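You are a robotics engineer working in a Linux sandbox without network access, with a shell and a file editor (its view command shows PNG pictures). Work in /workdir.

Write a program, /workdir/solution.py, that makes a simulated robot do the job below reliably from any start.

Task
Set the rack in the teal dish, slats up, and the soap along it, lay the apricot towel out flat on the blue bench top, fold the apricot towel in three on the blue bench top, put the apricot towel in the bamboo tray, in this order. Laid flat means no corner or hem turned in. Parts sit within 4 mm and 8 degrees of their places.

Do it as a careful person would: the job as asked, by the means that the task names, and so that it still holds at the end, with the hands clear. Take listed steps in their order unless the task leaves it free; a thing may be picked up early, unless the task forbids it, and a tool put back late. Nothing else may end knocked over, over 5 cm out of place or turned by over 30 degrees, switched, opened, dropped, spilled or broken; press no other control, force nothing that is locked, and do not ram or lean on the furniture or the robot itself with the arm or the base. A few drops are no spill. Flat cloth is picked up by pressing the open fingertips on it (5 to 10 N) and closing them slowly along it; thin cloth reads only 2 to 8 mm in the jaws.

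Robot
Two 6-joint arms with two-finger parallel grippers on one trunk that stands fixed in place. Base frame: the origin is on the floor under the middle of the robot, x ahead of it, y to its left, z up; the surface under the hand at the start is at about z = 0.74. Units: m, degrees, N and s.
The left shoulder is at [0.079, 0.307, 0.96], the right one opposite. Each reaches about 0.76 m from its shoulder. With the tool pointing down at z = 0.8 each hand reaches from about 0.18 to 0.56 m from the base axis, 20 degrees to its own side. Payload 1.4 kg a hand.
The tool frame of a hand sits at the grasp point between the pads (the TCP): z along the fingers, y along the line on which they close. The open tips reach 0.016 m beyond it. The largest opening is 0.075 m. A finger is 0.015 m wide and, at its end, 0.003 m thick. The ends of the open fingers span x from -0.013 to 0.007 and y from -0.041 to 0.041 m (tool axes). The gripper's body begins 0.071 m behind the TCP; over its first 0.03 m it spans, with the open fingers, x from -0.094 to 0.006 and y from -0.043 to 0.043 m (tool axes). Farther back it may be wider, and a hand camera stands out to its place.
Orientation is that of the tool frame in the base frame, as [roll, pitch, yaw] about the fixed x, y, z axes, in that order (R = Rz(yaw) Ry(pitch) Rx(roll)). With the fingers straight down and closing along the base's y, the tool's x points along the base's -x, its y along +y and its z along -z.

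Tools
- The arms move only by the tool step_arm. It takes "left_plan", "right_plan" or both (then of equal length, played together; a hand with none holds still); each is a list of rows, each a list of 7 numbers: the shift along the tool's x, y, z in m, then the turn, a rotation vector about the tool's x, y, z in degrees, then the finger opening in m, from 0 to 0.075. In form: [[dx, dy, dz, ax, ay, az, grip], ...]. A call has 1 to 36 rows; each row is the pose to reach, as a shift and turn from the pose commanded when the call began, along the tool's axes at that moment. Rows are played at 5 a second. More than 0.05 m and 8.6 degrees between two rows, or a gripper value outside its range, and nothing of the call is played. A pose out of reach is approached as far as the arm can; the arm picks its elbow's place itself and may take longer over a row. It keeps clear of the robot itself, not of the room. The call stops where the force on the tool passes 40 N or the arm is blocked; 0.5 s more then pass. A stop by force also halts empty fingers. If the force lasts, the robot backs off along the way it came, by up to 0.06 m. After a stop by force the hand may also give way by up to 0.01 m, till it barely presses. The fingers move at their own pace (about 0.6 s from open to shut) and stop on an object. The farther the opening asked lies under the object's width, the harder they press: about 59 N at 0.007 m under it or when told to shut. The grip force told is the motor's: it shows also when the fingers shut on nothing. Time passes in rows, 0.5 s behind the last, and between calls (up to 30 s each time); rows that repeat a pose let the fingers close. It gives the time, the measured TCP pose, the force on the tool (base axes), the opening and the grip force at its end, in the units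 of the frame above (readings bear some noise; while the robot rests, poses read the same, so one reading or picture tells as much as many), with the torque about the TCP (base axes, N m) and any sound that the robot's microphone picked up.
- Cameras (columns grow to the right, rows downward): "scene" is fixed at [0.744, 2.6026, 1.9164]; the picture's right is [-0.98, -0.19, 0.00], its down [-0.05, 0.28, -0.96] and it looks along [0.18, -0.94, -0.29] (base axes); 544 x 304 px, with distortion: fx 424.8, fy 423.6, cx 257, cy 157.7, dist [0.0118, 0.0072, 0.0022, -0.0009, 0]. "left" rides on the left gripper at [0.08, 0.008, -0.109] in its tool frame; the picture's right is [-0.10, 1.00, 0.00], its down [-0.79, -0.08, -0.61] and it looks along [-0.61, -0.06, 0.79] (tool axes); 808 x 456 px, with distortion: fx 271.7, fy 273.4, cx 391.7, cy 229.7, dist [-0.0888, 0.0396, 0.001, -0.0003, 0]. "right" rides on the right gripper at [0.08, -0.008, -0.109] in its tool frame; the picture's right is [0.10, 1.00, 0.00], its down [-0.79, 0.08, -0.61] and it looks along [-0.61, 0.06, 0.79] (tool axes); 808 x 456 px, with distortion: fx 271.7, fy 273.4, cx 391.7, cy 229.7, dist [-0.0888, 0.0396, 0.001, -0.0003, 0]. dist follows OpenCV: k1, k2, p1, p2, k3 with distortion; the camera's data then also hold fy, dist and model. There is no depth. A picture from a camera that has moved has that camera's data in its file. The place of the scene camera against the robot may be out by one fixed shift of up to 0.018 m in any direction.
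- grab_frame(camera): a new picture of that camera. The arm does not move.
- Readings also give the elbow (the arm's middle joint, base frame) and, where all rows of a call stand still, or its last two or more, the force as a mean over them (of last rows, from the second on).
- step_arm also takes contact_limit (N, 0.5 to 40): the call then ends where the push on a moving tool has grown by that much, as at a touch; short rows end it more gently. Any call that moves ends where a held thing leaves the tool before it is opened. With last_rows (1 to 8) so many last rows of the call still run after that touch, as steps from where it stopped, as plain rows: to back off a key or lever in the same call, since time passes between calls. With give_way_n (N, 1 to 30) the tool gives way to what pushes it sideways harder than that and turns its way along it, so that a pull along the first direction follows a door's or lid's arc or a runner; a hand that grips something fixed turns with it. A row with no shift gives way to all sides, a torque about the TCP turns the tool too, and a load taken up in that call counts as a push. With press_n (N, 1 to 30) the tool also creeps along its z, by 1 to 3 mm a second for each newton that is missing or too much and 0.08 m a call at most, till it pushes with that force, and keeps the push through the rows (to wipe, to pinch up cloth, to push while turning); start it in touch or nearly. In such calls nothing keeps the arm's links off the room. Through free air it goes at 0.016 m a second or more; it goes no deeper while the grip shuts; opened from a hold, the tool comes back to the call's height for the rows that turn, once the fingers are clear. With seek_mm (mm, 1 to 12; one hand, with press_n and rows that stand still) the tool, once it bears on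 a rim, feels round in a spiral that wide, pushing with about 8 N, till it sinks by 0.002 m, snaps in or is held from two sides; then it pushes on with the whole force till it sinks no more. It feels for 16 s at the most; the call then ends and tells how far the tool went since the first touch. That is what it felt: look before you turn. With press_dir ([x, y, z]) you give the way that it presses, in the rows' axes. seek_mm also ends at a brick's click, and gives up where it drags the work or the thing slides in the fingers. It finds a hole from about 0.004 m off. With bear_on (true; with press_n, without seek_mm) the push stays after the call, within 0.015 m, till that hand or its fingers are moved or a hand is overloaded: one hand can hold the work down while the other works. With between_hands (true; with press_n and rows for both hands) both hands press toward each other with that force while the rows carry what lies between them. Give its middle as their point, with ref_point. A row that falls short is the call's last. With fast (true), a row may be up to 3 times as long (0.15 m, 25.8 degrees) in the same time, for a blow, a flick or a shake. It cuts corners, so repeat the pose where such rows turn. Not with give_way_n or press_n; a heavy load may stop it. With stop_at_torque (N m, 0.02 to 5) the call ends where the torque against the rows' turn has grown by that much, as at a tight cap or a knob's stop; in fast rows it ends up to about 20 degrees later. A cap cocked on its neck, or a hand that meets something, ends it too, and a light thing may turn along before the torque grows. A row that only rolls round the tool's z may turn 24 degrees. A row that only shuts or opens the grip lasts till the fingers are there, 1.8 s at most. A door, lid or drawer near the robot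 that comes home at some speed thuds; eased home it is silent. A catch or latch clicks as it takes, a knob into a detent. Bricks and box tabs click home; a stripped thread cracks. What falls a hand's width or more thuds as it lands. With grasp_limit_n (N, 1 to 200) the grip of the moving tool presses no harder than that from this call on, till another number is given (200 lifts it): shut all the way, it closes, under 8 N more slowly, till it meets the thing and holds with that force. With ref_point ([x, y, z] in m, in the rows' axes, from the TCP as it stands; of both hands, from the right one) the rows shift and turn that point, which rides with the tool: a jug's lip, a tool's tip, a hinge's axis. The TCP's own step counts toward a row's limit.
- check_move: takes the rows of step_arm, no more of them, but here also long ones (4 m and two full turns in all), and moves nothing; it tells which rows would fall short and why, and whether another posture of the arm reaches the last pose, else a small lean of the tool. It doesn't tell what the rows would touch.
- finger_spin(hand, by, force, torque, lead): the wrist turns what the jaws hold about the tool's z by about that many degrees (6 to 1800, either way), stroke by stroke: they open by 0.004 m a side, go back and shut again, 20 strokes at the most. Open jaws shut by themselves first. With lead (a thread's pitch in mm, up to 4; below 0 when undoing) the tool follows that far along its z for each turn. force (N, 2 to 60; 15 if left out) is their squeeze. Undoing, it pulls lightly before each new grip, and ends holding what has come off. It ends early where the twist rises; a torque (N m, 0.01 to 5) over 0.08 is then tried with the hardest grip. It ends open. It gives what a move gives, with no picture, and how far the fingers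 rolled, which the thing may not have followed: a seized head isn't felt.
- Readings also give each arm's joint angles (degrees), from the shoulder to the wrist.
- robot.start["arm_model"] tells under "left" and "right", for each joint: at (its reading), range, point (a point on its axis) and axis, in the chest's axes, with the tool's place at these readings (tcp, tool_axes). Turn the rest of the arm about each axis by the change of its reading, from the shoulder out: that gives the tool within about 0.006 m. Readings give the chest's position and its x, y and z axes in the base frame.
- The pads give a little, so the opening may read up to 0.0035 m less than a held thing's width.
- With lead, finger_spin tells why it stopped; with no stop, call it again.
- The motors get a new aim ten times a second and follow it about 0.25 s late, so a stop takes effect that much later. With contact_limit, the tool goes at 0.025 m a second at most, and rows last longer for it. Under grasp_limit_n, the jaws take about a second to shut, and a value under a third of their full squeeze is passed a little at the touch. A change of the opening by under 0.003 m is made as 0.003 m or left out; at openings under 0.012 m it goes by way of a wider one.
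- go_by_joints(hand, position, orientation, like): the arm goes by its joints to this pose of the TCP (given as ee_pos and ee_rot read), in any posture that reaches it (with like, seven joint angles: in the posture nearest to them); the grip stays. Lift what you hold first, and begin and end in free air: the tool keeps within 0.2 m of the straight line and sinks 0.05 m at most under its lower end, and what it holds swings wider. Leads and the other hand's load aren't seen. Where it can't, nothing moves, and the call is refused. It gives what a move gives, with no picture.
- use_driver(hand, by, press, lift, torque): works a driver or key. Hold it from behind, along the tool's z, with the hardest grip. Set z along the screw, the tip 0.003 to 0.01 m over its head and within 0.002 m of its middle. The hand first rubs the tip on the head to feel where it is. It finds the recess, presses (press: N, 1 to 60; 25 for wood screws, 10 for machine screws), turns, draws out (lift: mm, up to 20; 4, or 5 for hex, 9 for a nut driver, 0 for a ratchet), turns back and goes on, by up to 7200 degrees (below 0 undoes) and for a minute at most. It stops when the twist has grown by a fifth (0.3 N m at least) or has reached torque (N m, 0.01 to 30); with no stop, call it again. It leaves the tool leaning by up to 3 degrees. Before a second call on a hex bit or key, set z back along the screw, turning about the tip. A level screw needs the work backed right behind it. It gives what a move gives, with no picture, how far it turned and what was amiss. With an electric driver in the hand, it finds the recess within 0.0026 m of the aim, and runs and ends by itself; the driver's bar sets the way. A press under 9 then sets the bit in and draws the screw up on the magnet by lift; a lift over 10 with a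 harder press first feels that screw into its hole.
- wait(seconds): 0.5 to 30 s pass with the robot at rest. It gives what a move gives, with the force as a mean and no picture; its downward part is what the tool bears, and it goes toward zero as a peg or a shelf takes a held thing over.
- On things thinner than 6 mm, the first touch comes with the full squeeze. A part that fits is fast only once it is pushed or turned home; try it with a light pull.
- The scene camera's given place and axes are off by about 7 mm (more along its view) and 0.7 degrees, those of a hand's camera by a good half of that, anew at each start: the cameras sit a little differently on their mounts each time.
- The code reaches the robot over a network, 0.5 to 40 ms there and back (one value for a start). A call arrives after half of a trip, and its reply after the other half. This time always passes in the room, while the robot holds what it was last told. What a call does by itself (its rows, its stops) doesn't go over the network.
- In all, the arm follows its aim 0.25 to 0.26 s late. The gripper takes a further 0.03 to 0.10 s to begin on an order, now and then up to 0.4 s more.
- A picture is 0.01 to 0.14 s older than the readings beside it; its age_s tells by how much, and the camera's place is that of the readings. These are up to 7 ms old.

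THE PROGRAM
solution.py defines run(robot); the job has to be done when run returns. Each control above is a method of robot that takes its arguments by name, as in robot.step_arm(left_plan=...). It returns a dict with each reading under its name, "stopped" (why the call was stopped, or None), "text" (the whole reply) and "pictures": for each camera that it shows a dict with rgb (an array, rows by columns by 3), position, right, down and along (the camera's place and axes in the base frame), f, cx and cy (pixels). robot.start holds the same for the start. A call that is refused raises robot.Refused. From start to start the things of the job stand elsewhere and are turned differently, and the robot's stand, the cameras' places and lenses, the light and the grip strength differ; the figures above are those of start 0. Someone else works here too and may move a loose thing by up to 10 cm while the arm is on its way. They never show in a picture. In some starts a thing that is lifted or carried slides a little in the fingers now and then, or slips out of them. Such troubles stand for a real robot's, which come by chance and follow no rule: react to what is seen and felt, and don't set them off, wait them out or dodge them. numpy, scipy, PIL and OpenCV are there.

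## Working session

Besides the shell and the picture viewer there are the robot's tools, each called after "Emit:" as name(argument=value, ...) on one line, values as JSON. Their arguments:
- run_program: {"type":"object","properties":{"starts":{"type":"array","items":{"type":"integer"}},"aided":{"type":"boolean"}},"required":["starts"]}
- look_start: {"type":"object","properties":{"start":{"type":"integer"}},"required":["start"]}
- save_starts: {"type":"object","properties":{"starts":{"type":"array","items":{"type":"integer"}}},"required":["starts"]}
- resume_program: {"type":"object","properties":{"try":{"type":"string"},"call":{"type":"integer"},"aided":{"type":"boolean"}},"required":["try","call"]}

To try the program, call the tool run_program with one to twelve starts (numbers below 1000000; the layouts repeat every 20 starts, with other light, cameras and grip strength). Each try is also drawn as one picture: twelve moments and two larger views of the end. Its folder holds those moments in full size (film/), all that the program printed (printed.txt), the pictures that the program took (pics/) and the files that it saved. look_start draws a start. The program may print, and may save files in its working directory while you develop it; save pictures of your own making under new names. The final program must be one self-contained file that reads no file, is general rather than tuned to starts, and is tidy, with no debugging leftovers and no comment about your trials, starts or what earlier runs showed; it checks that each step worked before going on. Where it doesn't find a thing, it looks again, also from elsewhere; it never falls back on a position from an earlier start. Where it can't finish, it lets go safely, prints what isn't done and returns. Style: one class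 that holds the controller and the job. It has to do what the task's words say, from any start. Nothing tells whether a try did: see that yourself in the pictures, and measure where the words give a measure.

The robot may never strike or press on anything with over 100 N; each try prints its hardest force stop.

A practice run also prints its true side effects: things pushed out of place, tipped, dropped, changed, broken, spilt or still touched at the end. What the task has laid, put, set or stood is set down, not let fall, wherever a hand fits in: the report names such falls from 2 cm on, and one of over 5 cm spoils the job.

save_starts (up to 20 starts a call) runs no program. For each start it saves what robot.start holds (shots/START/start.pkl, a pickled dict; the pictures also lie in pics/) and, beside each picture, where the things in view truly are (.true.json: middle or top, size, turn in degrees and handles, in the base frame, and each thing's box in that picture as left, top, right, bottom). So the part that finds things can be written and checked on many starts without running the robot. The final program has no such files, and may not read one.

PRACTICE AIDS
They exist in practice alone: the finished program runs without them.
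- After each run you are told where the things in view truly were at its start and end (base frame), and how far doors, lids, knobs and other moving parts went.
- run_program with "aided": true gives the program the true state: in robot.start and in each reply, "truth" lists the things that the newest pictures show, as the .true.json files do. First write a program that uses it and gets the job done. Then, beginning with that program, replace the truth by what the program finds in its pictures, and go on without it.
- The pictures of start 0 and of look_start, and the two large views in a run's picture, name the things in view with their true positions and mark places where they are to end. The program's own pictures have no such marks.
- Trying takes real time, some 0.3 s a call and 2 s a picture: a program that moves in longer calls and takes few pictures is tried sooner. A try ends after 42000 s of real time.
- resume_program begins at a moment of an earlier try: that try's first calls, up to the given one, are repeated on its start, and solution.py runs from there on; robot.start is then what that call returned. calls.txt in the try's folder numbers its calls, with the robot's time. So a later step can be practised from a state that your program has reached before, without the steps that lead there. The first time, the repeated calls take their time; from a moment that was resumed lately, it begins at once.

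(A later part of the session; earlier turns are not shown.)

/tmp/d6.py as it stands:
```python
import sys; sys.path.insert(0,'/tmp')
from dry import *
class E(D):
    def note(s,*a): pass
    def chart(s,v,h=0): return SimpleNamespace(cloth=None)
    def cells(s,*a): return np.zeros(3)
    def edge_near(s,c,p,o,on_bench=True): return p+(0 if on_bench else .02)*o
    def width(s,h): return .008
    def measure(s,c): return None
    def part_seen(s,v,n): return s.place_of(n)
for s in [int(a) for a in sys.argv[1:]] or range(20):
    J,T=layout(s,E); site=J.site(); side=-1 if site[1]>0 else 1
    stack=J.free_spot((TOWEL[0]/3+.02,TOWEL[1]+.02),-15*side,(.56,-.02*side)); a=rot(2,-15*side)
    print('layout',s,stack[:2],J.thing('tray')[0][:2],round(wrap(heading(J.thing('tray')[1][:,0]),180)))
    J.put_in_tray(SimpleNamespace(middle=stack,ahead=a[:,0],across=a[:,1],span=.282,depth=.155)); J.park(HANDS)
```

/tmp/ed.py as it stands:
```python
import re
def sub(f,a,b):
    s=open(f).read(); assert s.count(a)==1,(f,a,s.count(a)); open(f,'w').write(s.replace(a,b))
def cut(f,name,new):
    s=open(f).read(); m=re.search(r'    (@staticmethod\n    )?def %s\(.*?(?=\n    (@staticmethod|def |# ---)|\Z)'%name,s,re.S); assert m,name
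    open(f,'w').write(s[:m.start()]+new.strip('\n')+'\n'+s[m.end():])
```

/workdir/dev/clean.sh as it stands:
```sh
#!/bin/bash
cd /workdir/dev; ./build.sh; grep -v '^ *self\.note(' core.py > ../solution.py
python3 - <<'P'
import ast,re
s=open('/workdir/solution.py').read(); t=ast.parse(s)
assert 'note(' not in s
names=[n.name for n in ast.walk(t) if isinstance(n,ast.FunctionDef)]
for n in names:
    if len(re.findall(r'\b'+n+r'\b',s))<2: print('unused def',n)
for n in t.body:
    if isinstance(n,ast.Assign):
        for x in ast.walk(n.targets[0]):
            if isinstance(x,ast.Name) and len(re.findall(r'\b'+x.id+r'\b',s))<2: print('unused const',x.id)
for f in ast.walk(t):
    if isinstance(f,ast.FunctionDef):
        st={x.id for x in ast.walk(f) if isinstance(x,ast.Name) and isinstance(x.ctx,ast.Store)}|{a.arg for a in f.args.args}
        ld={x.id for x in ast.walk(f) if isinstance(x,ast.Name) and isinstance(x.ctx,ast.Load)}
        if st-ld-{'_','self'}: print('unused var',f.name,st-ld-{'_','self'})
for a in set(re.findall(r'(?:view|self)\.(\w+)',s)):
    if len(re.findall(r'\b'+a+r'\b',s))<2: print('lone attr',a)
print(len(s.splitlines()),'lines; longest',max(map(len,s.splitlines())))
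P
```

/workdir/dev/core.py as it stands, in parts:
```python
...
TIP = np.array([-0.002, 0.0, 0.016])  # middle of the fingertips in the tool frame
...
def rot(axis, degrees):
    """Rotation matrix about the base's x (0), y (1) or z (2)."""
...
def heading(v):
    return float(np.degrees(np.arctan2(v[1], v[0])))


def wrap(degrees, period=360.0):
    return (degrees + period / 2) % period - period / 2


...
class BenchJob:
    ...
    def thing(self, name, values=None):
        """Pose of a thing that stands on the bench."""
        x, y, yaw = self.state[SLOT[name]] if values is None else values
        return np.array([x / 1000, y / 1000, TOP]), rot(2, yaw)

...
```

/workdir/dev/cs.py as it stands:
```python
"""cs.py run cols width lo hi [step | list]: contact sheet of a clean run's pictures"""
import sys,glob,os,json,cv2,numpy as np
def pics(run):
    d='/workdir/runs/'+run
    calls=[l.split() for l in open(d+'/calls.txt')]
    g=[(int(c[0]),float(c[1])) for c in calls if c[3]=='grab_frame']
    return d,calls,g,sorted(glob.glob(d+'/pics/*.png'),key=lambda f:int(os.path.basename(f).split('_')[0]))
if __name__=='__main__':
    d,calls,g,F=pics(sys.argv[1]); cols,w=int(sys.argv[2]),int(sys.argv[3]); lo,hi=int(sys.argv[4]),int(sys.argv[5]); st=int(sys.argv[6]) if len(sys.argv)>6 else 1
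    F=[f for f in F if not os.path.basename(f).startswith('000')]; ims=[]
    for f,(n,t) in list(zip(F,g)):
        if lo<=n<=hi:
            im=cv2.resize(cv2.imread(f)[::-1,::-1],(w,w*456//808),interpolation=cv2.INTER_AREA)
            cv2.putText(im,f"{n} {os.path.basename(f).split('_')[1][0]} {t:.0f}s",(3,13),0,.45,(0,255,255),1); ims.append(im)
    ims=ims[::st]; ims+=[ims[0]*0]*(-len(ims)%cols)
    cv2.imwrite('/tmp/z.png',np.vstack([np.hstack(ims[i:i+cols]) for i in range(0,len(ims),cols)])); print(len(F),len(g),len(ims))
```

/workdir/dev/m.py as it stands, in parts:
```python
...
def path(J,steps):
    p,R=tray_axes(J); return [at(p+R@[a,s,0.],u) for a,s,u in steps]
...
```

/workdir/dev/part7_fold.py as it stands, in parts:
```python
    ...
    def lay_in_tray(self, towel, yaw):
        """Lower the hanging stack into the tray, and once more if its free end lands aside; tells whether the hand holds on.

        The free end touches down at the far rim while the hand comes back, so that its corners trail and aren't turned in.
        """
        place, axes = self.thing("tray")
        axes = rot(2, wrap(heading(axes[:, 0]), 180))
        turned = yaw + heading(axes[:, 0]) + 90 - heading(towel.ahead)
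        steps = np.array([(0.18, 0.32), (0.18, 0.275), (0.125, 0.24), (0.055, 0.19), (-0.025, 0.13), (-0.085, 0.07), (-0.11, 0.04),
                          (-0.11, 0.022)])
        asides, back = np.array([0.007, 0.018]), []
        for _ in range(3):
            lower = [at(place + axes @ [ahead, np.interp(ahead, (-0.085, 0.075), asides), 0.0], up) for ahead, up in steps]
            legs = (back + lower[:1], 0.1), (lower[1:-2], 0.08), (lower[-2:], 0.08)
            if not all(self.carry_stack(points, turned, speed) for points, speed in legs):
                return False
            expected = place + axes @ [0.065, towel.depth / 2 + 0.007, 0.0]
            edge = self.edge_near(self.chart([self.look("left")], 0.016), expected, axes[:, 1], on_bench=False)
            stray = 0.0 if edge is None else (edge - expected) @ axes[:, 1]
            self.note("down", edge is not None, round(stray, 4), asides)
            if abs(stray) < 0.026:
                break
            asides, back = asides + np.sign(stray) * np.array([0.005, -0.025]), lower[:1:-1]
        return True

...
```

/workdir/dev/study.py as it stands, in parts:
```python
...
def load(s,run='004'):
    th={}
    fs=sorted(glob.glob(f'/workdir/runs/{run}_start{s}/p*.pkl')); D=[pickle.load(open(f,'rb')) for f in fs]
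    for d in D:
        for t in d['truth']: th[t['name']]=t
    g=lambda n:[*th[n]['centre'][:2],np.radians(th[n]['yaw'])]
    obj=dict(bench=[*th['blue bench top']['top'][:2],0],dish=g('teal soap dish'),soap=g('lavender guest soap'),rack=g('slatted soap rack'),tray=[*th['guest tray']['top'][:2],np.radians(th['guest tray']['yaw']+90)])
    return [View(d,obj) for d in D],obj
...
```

View /tmp/z.png

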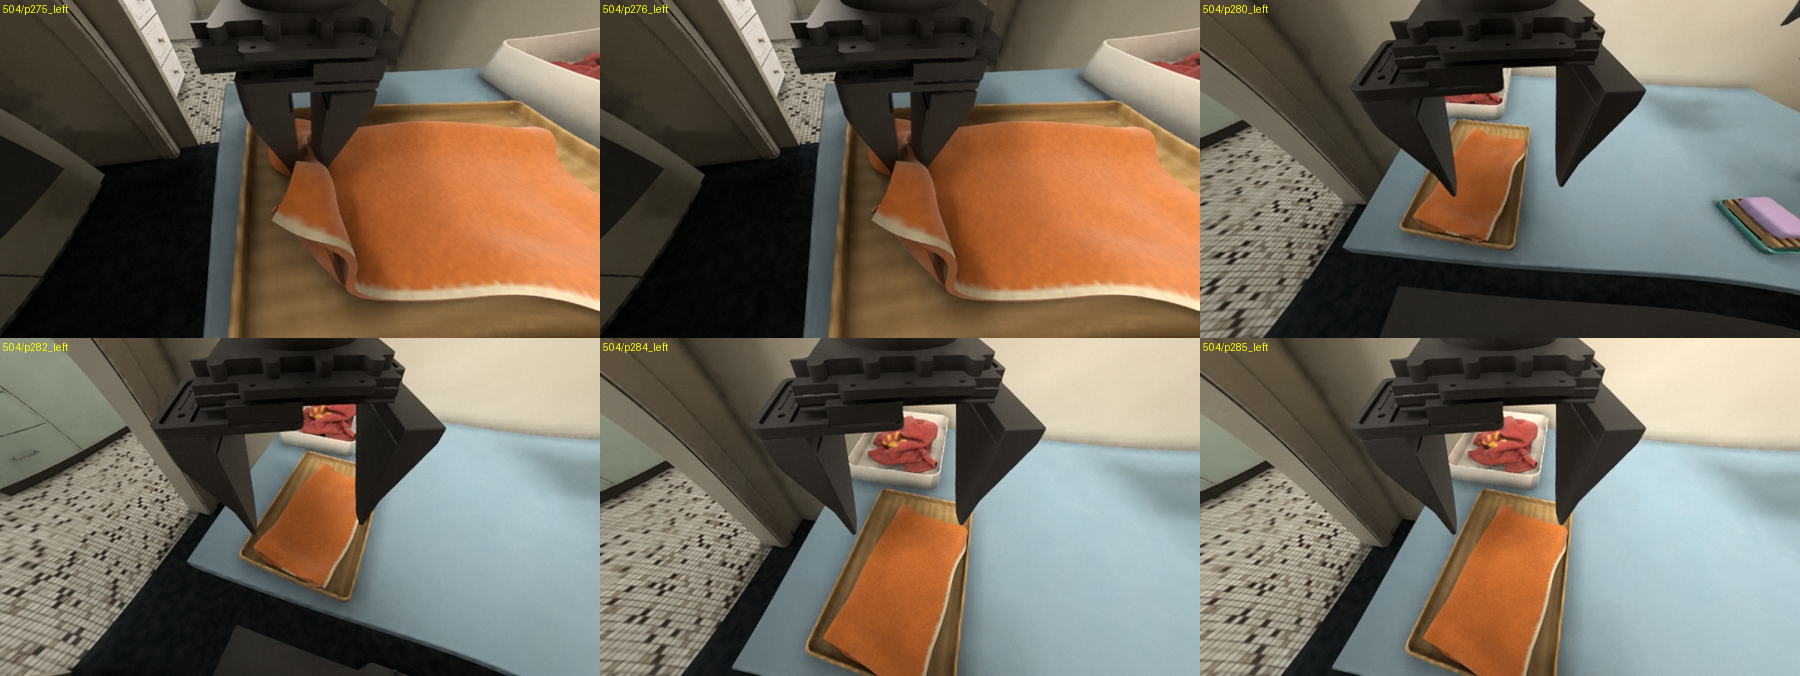

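```bash
cd /workdir/dev; export PYTHONPATH=$PYTHONPATH:.:/tmp; cat > /tmp/c2.py <<'E'
from tl import *
import re
for d in sorted(glob.glob('/workdir/runs/'+sys.argv[1])):
    run=os.path.basename(d); L=open(d+'/log.txt').read().splitlines(); last=None
    for i,l in enumerate(L):
        if '## down' in l: last=int(l.split()[2]); stray=l.split()[4]
        if 'PUT_IN_TRAY' in l and last:
            n=int(l.split()[2]); J,v,T=load(run,n); J0,v0,_=load(run,last)
            p,R=J.thing('tray'); R=rot(2,wrap(heading(R[:,0]),180)); sh=np.r_[p[:2]-T['bamboo tray']['centre'][:2],0]
            t=T['apricot towel']; B=(np.array(t['corners'])+sh-p)@R*1e3; K=(np.array(t['own_corners'])+sh-p)@R*1e3
            tip=(v0.tool[0]+v0.tool[1]@TIP-p)@R*1e3; e=B[1]-B[0]
            print(run[-3:],'tip',tip[:2].round(),'x',B[:,0].min().round(),B[:,0].max().round(),'mid-tip',(B.mean(0)-tip)[:2].round(),'skew',round(wrap(heading(e),90)),'stray',stray,K[:,:2].round().astype(int).tolist())
E
python3 /tmp/c2.py '044*'
```

```text
500 tip [-94.  17.] x -144.0 127.0 mid-tip [87. -7.] skew -4 stray 0.013 [[109, 56], [-100, 87], [-145, -43], [115, -67]]
501 tip [-91.  29.] x -146.0 130.0 mid-tip [ 80. -18.] skew -7 stray 0.019 [[110, -87], [-146, -56], [-120, 72], [103, 27]]
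502 tip [-87.   6.] x -140.0 132.0 mid-tip [ 84. -15.] skew -6 stray -0.001 [[-140, -81], [121, -61], [132, 56], [-66, 42]]
503 tip [-100.    2.] x -141.0 121.0 mid-tip [87.  7.] skew -3 stray 0.0 [[-141, -78], [121, -47], [74, 60], [-130, 68]]
504 tip [-92.   7.] x -139.0 125.0 mid-tip [84. -3.] skew -1 stray 0.015 [[125, -73], [-135, -69], [-109, 78], [81, 48]]
505 tip [-89.   3.] x -137.0 125.0 mid-tip [84. -7.] skew 9 stray 0.009 [[-122, -96], [125, -59], [75, 45], [-117, 78]]
506 tip [-107.   -3.] x -165.0 106.0 mid-tip [75.  5.] skew -11 stray -0.011 [[-155, 59], [38, 36], [85, -97], [-165, -47]]
507 tip [-92.  23.] x -151.0 110.0 mid-tip [ 70. -15.] skew 2 stray 0.021 [[85, -66], [4, -77], [-148, -33], [104, -52]]
508 tip [-97.  -5.] x -149.0 115.0 mid-tip [75. -4.] skew -3 stray -0.009 [[-122, 62], [120, 20], [91, -81], [-149, -69]]
511 tip [-88.   8.] x -131.0 126.0 mid-tip [ 84. -13.] skew 0 stray 0.0 [[-130, -89], [126, -64], [80, 41], [-117, 72]]
511 tip [-99.  10.] x -141.0 120.0 mid-tip [88. -9.] skew -1 stray 0.0 [[120, -79], [-141, -72], [-140, 70], [118, 78]]
512 tip [-85.  10.] x -141.0 116.0 mid-tip [72.  1.] skew 1 stray 0.001 [[-138, -72], [120, -49], [65, 58], [-112, 40]]
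517 tip [-98.   4.] x -155.0 111.0 mid-tip [76.  6.] skew 2 stray 0.0 [[-150, -77], [111, -53], [106, 68], [-152, 58]]
```

```bash
cd /workdir/dev; export PYTHONPATH=$PYTHONPATH:.:/tmp; python3 - <<'E'
from ed import *
sub('part7_fold.py','''[(0.18, 0.32), (0.18, 0.275), (0.125, 0.24), (0.055, 0.19), (-0.025, 0.13), (-0.085, 0.07), (-0.11, 0.04),
                          (-0.11, 0.022)]''','''[(0.185, 0.32), (0.185, 0.275), (0.13, 0.24), (0.06, 0.19), (-0.015, 0.13), (-0.07, 0.07), (-0.088, 0.04),
                          (-0.088, 0.022)]''')
sub('part7_fold.py','np.interp(ahead, (-0.085, 0.075), asides)','np.interp(ahead, (-0.07, 0.075), asides)')
E
./clean.sh; python3 /tmp/d6.py 2 11 19 5| cut -c1-200 | head; cp ../solution.py clean50.py; mkdir -p old50; cp part*.py old50/; diff clean45.py clean50.py
```

```text
unused def __init__
1957 lines; longest 147
layout 2 [ 0.56 -0.02] [0.37  0.478] 5
layout 11 [0.62 0.05] [0.532 0.622] 1
layout 19 [0.62 0.02] [0.535 0.554] 4
layout 5 [0.585 0.07 ] [0.528 0.512] -7
849a850,854
>         if match and name == "soap" and match.pose[1][2, 2] > np.cos(np.radians(9)):
>             # Its round edges let a slight lean pass for a shift; on the rack it can't lean.
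>             level = self.track(view, name, self.place_of(name), [12, 12, 0.3, 0, 0, 8], beside, margin=24)
>             if level and level.flaw < 0.2 and self.sits(name, level.pose, 0.012, 30):
>                 return level.pose
1881c1886
<         The free end touches down while the hand comes back, so that it trails.
---
>         The free end touches down at the far rim while the hand comes back, so that its corners trail and aren't turned in.
1886,1887c1891,1892
<         steps = np.array([(0.14, 0.32), (0.14, 0.28), (0.115, 0.235), (0.075, 0.18), (-0.015, 0.125), (-0.085, 0.07), (-0.115, 0.04),
<                           (-0.115, 0.022)])
---
>         steps = np.array([(0.185, 0.32), (0.185, 0.275), (0.13, 0.24), (0.06, 0.19), (-0.015, 0.13), (-0.07, 0.07), (-0.088, 0.04),
>                           (-0.088, 0.022)])
1890,1891c1895,1897
<             lower = [at(place + axes @ [ahead, np.interp(ahead, (-0.085, 0.075), asides), 0.0], up) for ahead, up in steps]
<             if not (self.carry_stack(back + lower[:1], turned) and self.carry_stack(lower[1:], turned, 0.08)):
---
>             lower = [at(place + axes @ [ahead, np.interp(ahead, (-0.07, 0.075), asides), 0.0], up) for ahead, up in steps]
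>             legs = (back + lower[:1], 0.1), (lower[1:-2], 0.08), (lower[-2:], 0.08)
>             if not all(self.carry_stack(points, turned, speed) for points, speed in legs):
```

Emit:
run_program(starts=[540,541,542,543,544,546,547,550,551,552,554,557])

```text
start 540: the program ran to its end; ended at 832 s after 454 calls; force stops 0; side effects: none; picture: runs/050_start540/film.png
truly, at the start (base frame, m): teal soap dish middle [0.384, -0.089, 0.748], turned 101.0 degrees; slatted soap rack middle [0.335, -0.215, 0.751], turned -17.0 degrees; lavender guest soap middle [0.389, 0.048, 0.752], turned -44.0 degrees; apricot towel middle [0.417, -0.379, 0.76], its own corners [[0.327, -0.283, 0.769], [0.322, -0.463, 0.747], [0.497, -0.479, 0.782], [0.511, -0.289, 0.747]], 31% lying open; blue bench top top [0.628, 0.07, 0.74], turned -90.0 degrees; guest tray top [0.472, 0.482, 0.745], turned -92.0 degrees; towel basket middle [0.419, -0.38, 0.757], turned -92.0 degrees
truly, at the end (base frame, m): teal soap dish middle [0.384, -0.089, 0.748], turned 101.0 degrees; slatted soap rack middle [0.384, -0.088, 0.755], turned 102.0 degrees; lavender guest soap middle [0.382, -0.088, 0.778], turned 104.0 degrees; apricot towel middle [0.461, 0.473, 0.757], its own corners [[0.366, 0.561, 0.748], [0.576, 0.528, 0.748], [0.567, 0.392, 0.748], [0.319, 0.42, 0.755]], 35% lying open; blue bench top top [0.628, 0.07, 0.74], turned -90.0 degrees; guest tray top [0.472, 0.482, 0.745], turned -92.0 degrees; towel basket middle [0.419, -0.38, 0.757], turned -92.0 degrees; bamboo tray middle [0.472, 0.482, 0.75], turned -92.0 degrees

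start 541: the program ran to its end; ended at 464 s after 279 calls; force stops 0; side effects: none; picture: runs/050_start541/film.png
truly, at the start (base frame, m): teal soap dish middle [0.316, -0.018, 0.748], turned 171.0 degrees; slatted soap rack middle [0.295, -0.156, 0.751], turned -178.0 degrees; lavender guest soap middle [0.297, 0.134, 0.752], turned -1.0 degrees; apricot towel middle [0.466, -0.281, 0.76], its own corners [[0.366, -0.196, 0.769], [0.382, -0.375, 0.747], [0.558, -0.37, 0.782], [0.549, -0.18, 0.747]], 31% lying open; blue bench top top [0.578, 0.17, 0.74], turned -90.0 degrees; guest tray top [0.433, 0.551, 0.745], turned -94.0 degrees; towel basket middle [0.468, -0.281, 0.757], turned -85.0 degrees
truly, at the end (base frame, m): teal soap dish middle [0.316, -0.018, 0.748], turned 171.0 degrees; slatted soap rack middle [0.317, -0.019, 0.755], turned 171.0 degrees; lavender guest soap middle [0.317, -0.019, 0.778], turned -9.0 degrees; apricot towel middle [0.441, 0.55, 0.755], its own corners [[0.566, 0.462, 0.75], [0.307, 0.476, 0.748], [0.32, 0.628, 0.748], [0.582, 0.609, 0.748]], 38% lying open; blue bench top top [0.578, 0.17, 0.74], turned -90.0 degrees; guest tray top [0.433, 0.551, 0.745], turned -94.0 degrees; bamboo tray middle [0.433, 0.551, 0.75], turned -94.0 degrees; towel basket middle [0.468, -0.281, 0.757], turned -85.0 degrees

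start 542: the program ran to its end; ended at 667 s after 373 calls; force stops 0; side effects: none; picture: runs/050_start542/film.png
truly, at the start (base frame, m): teal soap dish middle [0.275, -0.085, 0.748], turned -85.0 degrees; slatted soap rack middle [0.272, -0.209, 0.751], turned -92.0 degrees; lavender guest soap middle [0.289, 0.054, 0.752], turned 110.0 degrees; apricot towel middle [0.328, -0.382, 0.76], its own corners [[0.225, -0.3, 0.769], [0.247, -0.479, 0.747], [0.423, -0.468, 0.782], [0.408, -0.279, 0.747]], 31% lying open; blue bench top top [0.528, 0.07, 0.74], turned -90.0 degrees; guest tray top [0.37, 0.478, 0.745], turned -85.0 degrees; towel basket middle [0.33, -0.382, 0.757], turned -83.0 degrees
truly, at the end (base frame, m): teal soap dish middle [0.275, -0.085, 0.748], turned -85.0 degrees; slatted soap rack middle [0.274, -0.085, 0.755], turned -85.0 degrees; lavender guest soap middle [0.274, -0.083, 0.778], turned 96.0 degrees; apricot towel middle [0.374, 0.464, 0.756], its own corners [[0.255, 0.386, 0.758], [0.519, 0.423, 0.767], [0.494, 0.514, 0.748], [0.25, 0.532, 0.748]], 33% lying open; blue bench top top [0.528, 0.07, 0.74], turned -90.0 degrees; guest tray top [0.37, 0.478, 0.745], turned -85.0 degrees; towel basket middle [0.33, -0.382, 0.757], turned -83.0 degrees; bamboo tray middle [0.37, 0.478, 0.75], turned -85.0 degrees

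start 543: the program ran to its end; ended at 434 s after 254 calls; force stops 0; side effects: none; picture: runs/050_start543/film.png
truly, at the start (base frame, m): teal soap dish middle [0.348, -0.039, 0.748], turned 94.0 degrees; slatted soap rack middle [0.32, -0.168, 0.751], turned -91.0 degrees; lavender guest soap middle [0.328, 0.106, 0.752], turned 91.0 degrees; apricot towel middle [0.43, -0.345, 0.76], its own corners [[0.351, -0.239, 0.769], [0.327, -0.418, 0.747], [0.5, -0.452, 0.782], [0.533, -0.265, 0.747]], 31% lying open; blue bench top top [0.578, 0.12, 0.74], turned -90.0 degrees; guest tray top [0.423, 0.463, 0.745], turned -94.0 degrees; towel basket middle [0.432, -0.345, 0.757], turned -98.0 degrees
truly, at the end (base frame, m): teal soap dish middle [0.348, -0.039, 0.748], turned 94.0 degrees; slatted soap rack middle [0.347, -0.038, 0.755], turned -86.0 degrees; lavender guest soap middle [0.347, -0.039, 0.778], turned 94.0 degrees; apricot towel middle [0.417, 0.467, 0.754], its own corners [[0.532, 0.388, 0.779], [0.274, 0.412, 0.758], [0.301, 0.543, 0.748], [0.561, 0.518, 0.748]], 35% lying open; blue bench top top [0.578, 0.12, 0.74], turned -90.0 degrees; guest tray top [0.423, 0.463, 0.745], turned -94.0 degrees; towel basket middle [0.432, -0.345, 0.757], turned -98.0 degrees; bamboo tray middle [0.423, 0.463, 0.75], turned -94.0 degrees

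start 544: the program ran to its end; ended at 553 s after 330 calls; force stops 0; side effects: none; picture: runs/050_start544/film.png
truly, at the start (base frame, m): teal soap dish middle [0.328, -0.144, 0.748], turned 9.0 degrees; slatted soap rack middle [0.308, -0.255, 0.751], turned -71.0 degrees; lavender guest soap middle [0.298, -0.041, 0.752], turned 63.0 degrees; apricot towel middle [0.363, -0.432, 0.76], its own corners [[0.274, -0.334, 0.769], [0.267, -0.515, 0.747], [0.443, -0.531, 0.782], [0.457, -0.342, 0.747]], 31% lying open; blue bench top top [0.578, 0.02, 0.74], turned -90.0 degrees; guest tray top [0.419, 0.403, 0.745], turned -95.0 degrees; towel basket middle [0.365, -0.432, 0.757], turned -92.0 degrees; bamboo tray middle [0.419, 0.403, 0.75], turned -95.0 degrees
truly, at the end (base frame, m): teal soap dish middle [0.328, -0.144, 0.748], turned 9.0 degrees; slatted soap rack middle [0.329, -0.142, 0.755], turned 8.0 degrees; lavender guest soap middle [0.329, -0.144, 0.778], turned 9.0 degrees; apricot towel middle [0.418, 0.406, 0.756], its own corners [[0.33, 0.491, 0.748], [0.514, 0.473, 0.748], [0.54, 0.313, 0.748], [0.29, 0.354, 0.75]], 37% lying open; blue bench top top [0.578, 0.02, 0.74], turned -90.0 degrees; guest tray top [0.419, 0.403, 0.745], turned -95.0 degrees; towel basket middle [0.365, -0.432, 0.757], turned -92.0 degrees; bamboo tray middle [0.419, 0.403, 0.75], turned -95.0 degrees

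start 546: the program ran to its end; ended at 798 s after 431 calls; force stops 0; side effects: none; picture: runs/050_start546/film.png
truly, at the start (base frame, m): teal soap dish middle [0.337, -0.116, 0.748], turned 12.0 degrees; slatted soap rack middle [0.307, -0.271, 0.751], turned -137.0 degrees; lavender guest soap middle [0.303, 0.044, 0.752], turned 62.0 degrees; apricot towel middle [0.512, -0.345, 0.76], its own corners [[0.381, -0.328, 0.769], [0.493, -0.47, 0.747], [0.637, -0.369, 0.782], [0.526, -0.215, 0.747]], 32% lying open; blue bench top top [0.578, 0.02, 0.74], turned -90.0 degrees; guest tray top [0.435, 0.388, 0.745], turned -89.0 degrees; bamboo tray middle [0.435, 0.388, 0.75], turned -89.0 degrees; towel basket middle [0.513, -0.344, 0.757], turned -52.0 degrees
truly, at the end (base frame, m): teal soap dish middle [0.337, -0.116, 0.748], turned 12.0 degrees; slatted soap rack middle [0.338, -0.117, 0.755], turned -168.0 degrees; lavender guest soap middle [0.338, -0.115, 0.778], turned 11.0 degrees; apricot towel middle [0.431, 0.376, 0.754], its own corners [[0.309, 0.3, 0.763], [0.57, 0.31, 0.764], [0.554, 0.418, 0.748], [0.294, 0.446, 0.748]], 35% lying open; blue bench top top [0.578, 0.02, 0.74], turned -90.0 degrees; guest tray top [0.435, 0.388, 0.745], turned -89.0 degrees; bamboo tray middle [0.435, 0.388, 0.75], turned -89.0 degrees; towel basket middle [0.513, -0.344, 0.757], turned -52.0 degrees

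start 547: the program ran to its end; ended at 508 s after 373 calls; force stops 0; side effects: none; picture: runs/050_start547/film.png
truly, at the start (base frame, m): teal soap dish middle [0.423, -0.034, 0.748], turned -88.0 degrees; slatted soap rack middle [0.422, -0.153, 0.751], turned 151.0 degrees; lavender guest soap middle [0.438, 0.134, 0.752], turned 132.0 degrees; apricot towel middle [0.521, -0.329, 0.76], its own corners [[0.439, -0.226, 0.769], [0.42, -0.405, 0.747], [0.593, -0.435, 0.782], [0.622, -0.247, 0.747]], 31% lying open; blue bench top top [0.678, 0.12, 0.74], turned -90.0 degrees; guest tray top [0.542, 0.451, 0.745], turned -90.0 degrees; towel basket middle [0.523, -0.33, 0.757], turned -96.0 degrees; bamboo tray middle [0.542, 0.451, 0.75], turned -90.0 degrees
truly, at the end (base frame, m): teal soap dish middle [0.423, -0.034, 0.748], turned -88.0 degrees; slatted soap rack middle [0.422, -0.034, 0.755], turned -88.0 degrees; lavender guest soap middle [0.422, -0.036, 0.778], turned 92.0 degrees; apricot towel middle [0.549, 0.451, 0.754], its own corners [[0.431, 0.359, 0.769], [0.686, 0.397, 0.771], [0.675, 0.526, 0.748], [0.413, 0.503, 0.748]], 35% lying open; blue bench top top [0.678, 0.12, 0.74], turned -90.0 degrees; guest tray top [0.542, 0.451, 0.745], turned -90.0 degrees; towel basket middle [0.523, -0.33, 0.757], turned -96.0 degrees; bamboo tray middle [0.542, 0.451, 0.75], turned -90.0 degrees

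start 550: the program ran to its end; ended at 543 s after 308 calls; force stops 0; side effects: none; picture: runs/050_start550/film.png
truly, at the start (base frame, m): teal soap dish middle [0.379, -0.026, 0.748], turned -168.0 degrees; slatted soap rack middle [0.371, -0.13, 0.751], turned -88.0 degrees; lavender guest soap middle [0.331, 0.102, 0.752], turned 20.0 degrees; apricot towel middle [0.414, -0.331, 0.76], its own corners [[0.314, -0.246, 0.769], [0.331, -0.426, 0.747], [0.506, -0.42, 0.782], [0.497, -0.23, 0.747]], 31% lying open; blue bench top top [0.628, 0.12, 0.74], turned -90.0 degrees; guest tray top [0.465, 0.474, 0.745], turned -88.0 degrees; towel basket middle [0.416, -0.331, 0.757], turned -85.0 degrees
truly, at the end (base frame, m): teal soap dish middle [0.379, -0.026, 0.748], turned -168.0 degrees; slatted soap rack middle [0.379, -0.024, 0.755], turned -169.0 degrees; lavender guest soap middle [0.38, -0.026, 0.778], turned 12.0 degrees; apricot towel middle [0.448, 0.481, 0.755], its own corners [[0.333, 0.394, 0.748], [0.591, 0.439, 0.771], [0.583, 0.548, 0.748], [0.323, 0.554, 0.748]], 37% lying open; blue bench top top [0.628, 0.12, 0.74], turned -90.0 degrees; guest tray top [0.465, 0.474, 0.745], turned -88.0 degrees; towel basket middle [0.416, -0.331, 0.757], turned -85.0 degrees; bamboo tray middle [0.465, 0.474, 0.75], turned -88.0 degrees

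start 551: the program ran to its end; ended at 657 s after 392 calls; force stops 0; side effects: none; picture: runs/050_start551/film.png
truly, at the start (base frame, m): teal soap dish middle [0.431, 0.084, 0.748], turned 41.0 degrees; slatted soap rack middle [0.416, -0.059, 0.751], turned 56.0 degrees; lavender guest soap middle [0.392, 0.199, 0.752], turned 64.0 degrees; apricot towel middle [0.481, -0.249, 0.76], its own corners [[0.397, -0.148, 0.769], [0.382, -0.328, 0.747], [0.556, -0.353, 0.782], [0.58, -0.164, 0.747]], 31% lying open; blue bench top top [0.678, 0.22, 0.74], turned -90.0 degrees; guest tray top [0.532, 0.622, 0.745], turned -89.0 degrees; towel basket middle [0.483, -0.25, 0.757], turned -95.0 degrees
truly, at the end (base frame, m): teal soap dish middle [0.431, 0.084, 0.748], turned 41.0 degrees; slatted soap rack middle [0.432, 0.085, 0.755], turned 40.0 degrees; lavender guest soap middle [0.431, 0.085, 0.778], turned 40.0 degrees; apricot towel middle [0.538, 0.613, 0.754], its own corners [[0.659, 0.527, 0.748], [0.402, 0.546, 0.756], [0.415, 0.668, 0.748], [0.669, 0.661, 0.748]], 36% lying open; blue bench top top [0.678, 0.22, 0.74], turned -90.0 degrees; guest tray top [0.532, 0.622, 0.745], turned -89.0 degrees; towel basket middle [0.483, -0.25, 0.757], turned -95.0 degrees; bamboo tray middle [0.532, 0.622, 0.75], turned -89.0 degrees

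start 552: the program ran to its end; ended at 802 s after 462 calls; force stops 0; side effects: none; picture: runs/050_start552/film.png
truly, at the start (base frame, m): teal soap dish middle [0.344, -0.023, 0.748], turned -26.0 degrees; slatted soap rack middle [0.303, -0.146, 0.751], turned -63.0 degrees; lavender guest soap middle [0.313, 0.091, 0.752], turned -64.0 degrees; apricot towel middle [0.378, -0.333, 0.76], its own corners [[0.297, -0.229, 0.769], [0.276, -0.408, 0.747], [0.449, -0.438, 0.782], [0.479, -0.251, 0.747]], 31% lying open; blue bench top top [0.578, 0.12, 0.74], turned -90.0 degrees; guest tray top [0.426, 0.503, 0.745], turned -85.0 degrees; towel basket middle [0.38, -0.333, 0.757], turned -97.0 degrees
truly, at the end (base frame, m): teal soap dish middle [0.344, -0.023, 0.748], turned -26.0 degrees; slatted soap rack middle [0.346, -0.024, 0.755], turned -26.0 degrees; lavender guest soap middle [0.345, -0.023, 0.778], turned 155.0 degrees; apricot towel middle [0.417, 0.513, 0.755], its own corners [[0.285, 0.568, 0.748], [0.531, 0.541, 0.747], [0.551, 0.471, 0.772], [0.3, 0.432, 0.771]], 36% lying open; blue bench top top [0.578, 0.12, 0.74], turned -90.0 degrees; guest tray top [0.426, 0.503, 0.745], turned -85.0 degrees; towel basket middle [0.38, -0.333, 0.757], turned -97.0 degrees; bamboo tray middle [0.426, 0.503, 0.75], turned -85.0 degrees

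start 554: the program ran to its end; ended at 584 s after 340 calls; force stops 0; side effects: none; picture: runs/050_start554/film.png
truly, at the start (base frame, m): teal soap dish middle [0.28, -0.088, 0.748], turned 174.0 degrees; slatted soap rack middle [0.262, -0.233, 0.751], turned -97.0 degrees; lavender guest soap middle [0.215, 0.04, 0.752], turned 75.0 degrees; apricot towel middle [0.415, -0.284, 0.76], its own corners [[0.314, -0.199, 0.769], [0.332, -0.379, 0.747], [0.508, -0.372, 0.782], [0.497, -0.182, 0.747]], 31% lying open; blue bench top top [0.528, 0.07, 0.74], turned -90.0 degrees; guest tray top [0.379, 0.476, 0.745], turned -95.0 degrees; towel basket middle [0.417, -0.284, 0.757], turned -84.0 degrees
truly, at the end (base frame, m): teal soap dish middle [0.28, -0.088, 0.748], turned 174.0 degrees; slatted soap rack middle [0.281, -0.086, 0.755], turned 174.0 degrees; lavender guest soap middle [0.281, -0.087, 0.778], turned 174.0 degrees; apricot towel middle [0.373, 0.484, 0.755], its own corners [[0.481, 0.385, 0.75], [0.232, 0.423, 0.748], [0.263, 0.565, 0.751], [0.522, 0.537, 0.749]], 38% lying open; blue bench top top [0.528, 0.07, 0.74], turned -90.0 degrees; guest tray top [0.379, 0.476, 0.745], turned -95.0 degrees; bamboo tray middle [0.379, 0.476, 0.75], turned -95.0 degrees; towel basket middle [0.417, -0.284, 0.757], turned -84.0 degrees

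start 557: the program ran to its end; ended at 929 s after 536 calls; force stops 0; side effects: none; picture: runs/050_start557/film.png
truly, at the start (base frame, m): teal soap dish middle [0.353, -0.065, 0.748], turned -102.0 degrees; slatted soap rack middle [0.368, -0.199, 0.751], turned 0.0 degrees; lavender guest soap middle [0.386, 0.113, 0.752], turned 160.0 degrees; apricot towel middle [0.534, -0.303, 0.76], its own corners [[0.446, -0.205, 0.769], [0.438, -0.385, 0.747], [0.613, -0.403, 0.782], [0.629, -0.214, 0.747]], 31% lying open; blue bench top top [0.628, 0.12, 0.74], turned -90.0 degrees; guest tray top [0.472, 0.47, 0.745], turned -96.0 degrees; bamboo tray middle [0.472, 0.47, 0.75], turned -96.0 degrees; towel basket middle [0.536, -0.303, 0.757], turned -93.0 degrees
truly, at the end (base frame, m): teal soap dish middle [0.354, -0.065, 0.748], turned -102.0 degrees; slatted soap rack middle [0.353, -0.064, 0.755], turned 79.0 degrees; lavender guest soap middle [0.353, -0.066, 0.778], turned 79.0 degrees; apricot towel middle [0.468, 0.469, 0.754], its own corners [[0.328, 0.412, 0.75], [0.585, 0.383, 0.767], [0.599, 0.51, 0.748], [0.354, 0.562, 0.75]], 35% lying open; blue bench top top [0.628, 0.12, 0.74], turned -90.0 degrees; guest tray top [0.472, 0.47, 0.745], turned -96.0 degrees; bamboo tray middle [0.472, 0.47, 0.75], turned -96.0 degrees; towel basket middle [0.536, -0.303, 0.757], turned -93.0 degrees
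```

Emit:
save_starts(starts=[540,541,542,543,544,546,547,550,551,552,554,557])

```text
shots/540: start.pkl, pics/000_scene.true.json, pics/000_right.true.json, pics/000_left.true.json
shots/541: start.pkl, pics/000_scene.true.json, pics/000_right.true.json, pics/000_left.true.json
shots/542: start.pkl, pics/000_scene.true.json, pics/000_right.true.json, pics/000_left.true.json
shots/543: start.pkl, pics/000_scene.true.json, pics/000_right.true.json, pics/000_left.true.json
shots/544: start.pkl, pics/000_scene.true.json, pics/000_right.true.json, pics/000_left.true.json
shots/546: start.pkl, pics/000_scene.true.json, pics/000_right.true.json, pics/000_left.true.json
shots/547: start.pkl, pics/000_scene.true.json, pics/000_right.true.json, pics/000_left.true.json
shots/550: start.pkl, pics/000_scene.true.json, pics/000_right.true.json, pics/000_left.true.json
shots/551: start.pkl, pics/000_scene.true.json, pics/000_right.true.json, pics/000_left.true.json
shots/552: start.pkl, pics/000_scene.true.json, pics/000_right.true.json, pics/000_left.true.json
shots/554: start.pkl, pics/000_scene.true.json, pics/000_right.true.json, pics/000_left.true.json
shots/557: start.pkl, pics/000_scene.true.json, pics/000_right.true.json, pics/000_left.true.json
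```

```bash
cd /workdir/dev; cmp ../solution.py clean50.py && echo same; export PYTHONPATH=$PYTHONPATH:.:/tmp; cat ../runs/050_*/printed.txt; timeout 560 python3 rp.py '050_*' 2>&1 | tail -14
```

```text
same
050_start540 [ 0.387 -0.086  0.74 ] [0.474 0.485 0.74 ]
050_start541 [ 0.314 -0.018  0.74 ] [0.429 0.549 0.74 ]
050_start542 [ 0.274 -0.083  0.74 ] [0.365 0.481 0.74 ]
050_start543 [ 0.343 -0.041  0.74 ] [0.419 0.459 0.74 ]
050_start544 [ 0.315 -0.145  0.74 ] [0.409 0.399 0.74 ]
050_start546 [ 0.335 -0.116  0.74 ] [0.437 0.384 0.74 ]
050_start547 [ 0.428 -0.026  0.74 ] [0.541 0.461 0.74 ]
050_start550 [ 0.374 -0.025  0.74 ] [0.463 0.472 0.74 ]
050_start551 [0.422 0.081 0.74 ] [0.519 0.623 0.74 ]
050_start552 [ 0.35  -0.027  0.74 ] [0.437 0.495 0.74 ]
050_start554 [ 0.267 -0.088  0.74 ] [0.369 0.474 0.74 ]
050_start557 [ 0.353 -0.07   0.74 ] [0.475 0.461 0.74 ]
```

```bash
cd /workdir/dev; export PYTHONPATH=$PYTHONPATH:.:/tmp; timeout 570 python3 tl.py '050_*' 2>&1 | tail -90; ls -la /tmp/z0.png /tmp/z1.png
```

```text
050_start540
   142 206s span 0.403 depth 0.170 fill 0.70 folded False
   188 304s share 0.951 span 0.426 depth 0.281 diag 0.497 curl 0.001 flat True
   215 358s share 0.977 span 0.432 depth 0.279 diag 0.506 curl 0.002 flat True
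   252 427s span 0.314 depth 0.161 fill 0.92 folded False
   255 431s span 0.314 depth 0.160 fill 0.93 folded False
   258 434s span 0.312 depth 0.161 fill 0.93 folded False
   306 531s share 0.520 span 0.397 depth 0.233 diag 0.388 curl 0.005 flat False
   351 633s share 0.964 span 0.432 depth 0.269 diag 0.503 curl 0.000 flat True
   379 692s share 0.966 span 0.427 depth 0.269 diag 0.502 curl 0.004 flat True
   419 762s span 0.280 depth 0.157 fill 0.97 folded True
050_start541
   185 278s share 0.828 span 0.437 depth 0.237 diag 0.479 curl 0.005 flat False
   213 339s share 0.981 span 0.433 depth 0.268 diag 0.508 curl 0.005 flat True
   248 406s span 0.286 depth 0.163 fill 0.94 folded True
050_start542
   137 203s span 0.401 depth 0.176 fill 0.69 folded False
   183 303s share 0.628 span 0.427 depth 0.208 diag 0.423 curl 0.008 flat False
   231 401s share 0.757 span 0.392 depth 0.268 diag 0.361 curl 0.004 flat False
   306 542s share 0.980 span 0.434 depth 0.272 diag 0.500 curl 0.001 flat True
   342 609s span 0.287 depth 0.163 fill 0.94 folded True
050_start543
   142 199s span 0.429 depth 0.131 fill 0.83 folded False
   187 302s share 0.989 span 0.437 depth 0.269 diag 0.509 curl 0.002 flat True
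   222 369s span 0.286 depth 0.157 fill 0.97 folded True
050_start544
   205 302s span 0.407 depth 0.150 fill 0.76 folded False
   251 403s share 0.984 span 0.434 depth 0.272 diag 0.505 curl 0.002 flat True
   295 482s span 0.287 depth 0.170 fill 0.93 folded True
050_start546
   227 361s span 0.419 depth 0.158 fill 0.88 folded False
   272 459s share 0.979 span 0.427 depth 0.272 diag 0.491 curl 0.004 flat False
   299 518s share 0.960 span 0.425 depth 0.270 diag 0.490 curl 0.003 flat False
   326 588s share 0.954 span 0.423 depth 0.270 diag 0.491 curl 0.003 flat False
   361 660s share 0.977 span 0.430 depth 0.271 diag 0.499 curl 0.001 flat True
   396 726s span 0.289 depth 0.160 fill 0.95 folded True
050_start547
   259 297s span 0.414 depth 0.174 fill 0.82 folded False
   306 386s share 0.986 span 0.437 depth 0.279 diag 0.507 curl 0.001 flat True
   342 453s span 0.293 depth 0.155 fill 0.96 folded True
050_start550
   136 206s span 0.372 depth 0.221 fill 0.67 folded False
   189 305s span 0.437 depth 0.137 fill 0.86 folded False
   241 418s share 0.989 span 0.438 depth 0.281 diag 0.501 curl 0.002 flat True
   276 483s span 0.276 depth 0.155 fill 0.94 folded True
050_start551
   147 184s span 0.405 depth 0.165 fill 0.88 folded False
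   195 275s share 0.815 span 0.434 depth 0.235 diag 0.476 curl 0.017 flat False
   247 378s share 0.885 span 0.443 depth 0.245 diag 0.480 curl 0.004 flat False
   293 468s share 0.966 span 0.434 depth 0.270 diag 0.485 curl 0.017 flat False
   320 522s share 0.984 span 0.436 depth 0.270 diag 0.509 curl 0.001 flat True
   360 595s span 0.277 depth 0.155 fill 0.96 folded True
   386 648s TRAY span 0.181 depth 0.268 fill 0.93 folded True out -0.007
050_start552
   146 196s span 0.430 depth 0.164 fill 0.77 folded False
   349 580s share 0.683 span 0.410 depth 0.240 diag 0.442 curl 0.001 flat False
   395 672s share 0.975 span 0.430 depth 0.280 diag 0.497 curl 0.001 flat True
   430 739s span 0.277 depth 0.167 fill 0.95 folded True
050_start554
   173 248s span 0.430 depth 0.179 fill 0.74 folded False
   229 363s span 0.446 depth 0.145 fill 0.78 folded False
   274 460s share 0.982 span 0.435 depth 0.270 diag 0.506 curl 0.003 flat True
   308 526s span 0.289 depth 0.156 fill 0.95 folded True
050_start557
   229 337s span 0.403 depth 0.145 fill 0.83 folded False
   287 450s span 0.408 depth 0.123 fill 0.85 folded False
   332 538s share 0.976 span 0.428 depth 0.272 diag 0.502 curl 0.004 flat True
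   367 604s span 0.312 depth 0.162 fill 0.96 folded False
   370 608s span 0.312 depth 0.162 fill 0.96 folded False
   373 611s span 0.315 depth 0.162 fill 0.95 folded False
   468 803s share 0.982 span 0.433 depth 0.280 diag 0.502 curl 0.002 flat True
   505 874s span 0.281 depth 0.163 fill 0.94 folded True
-rw-r--r-- 1 agent agent 3110399 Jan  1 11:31 /tmp/z0.png
-rw-r--r-- 1 agent agent  744698 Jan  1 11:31 /tmp/z1.png
```

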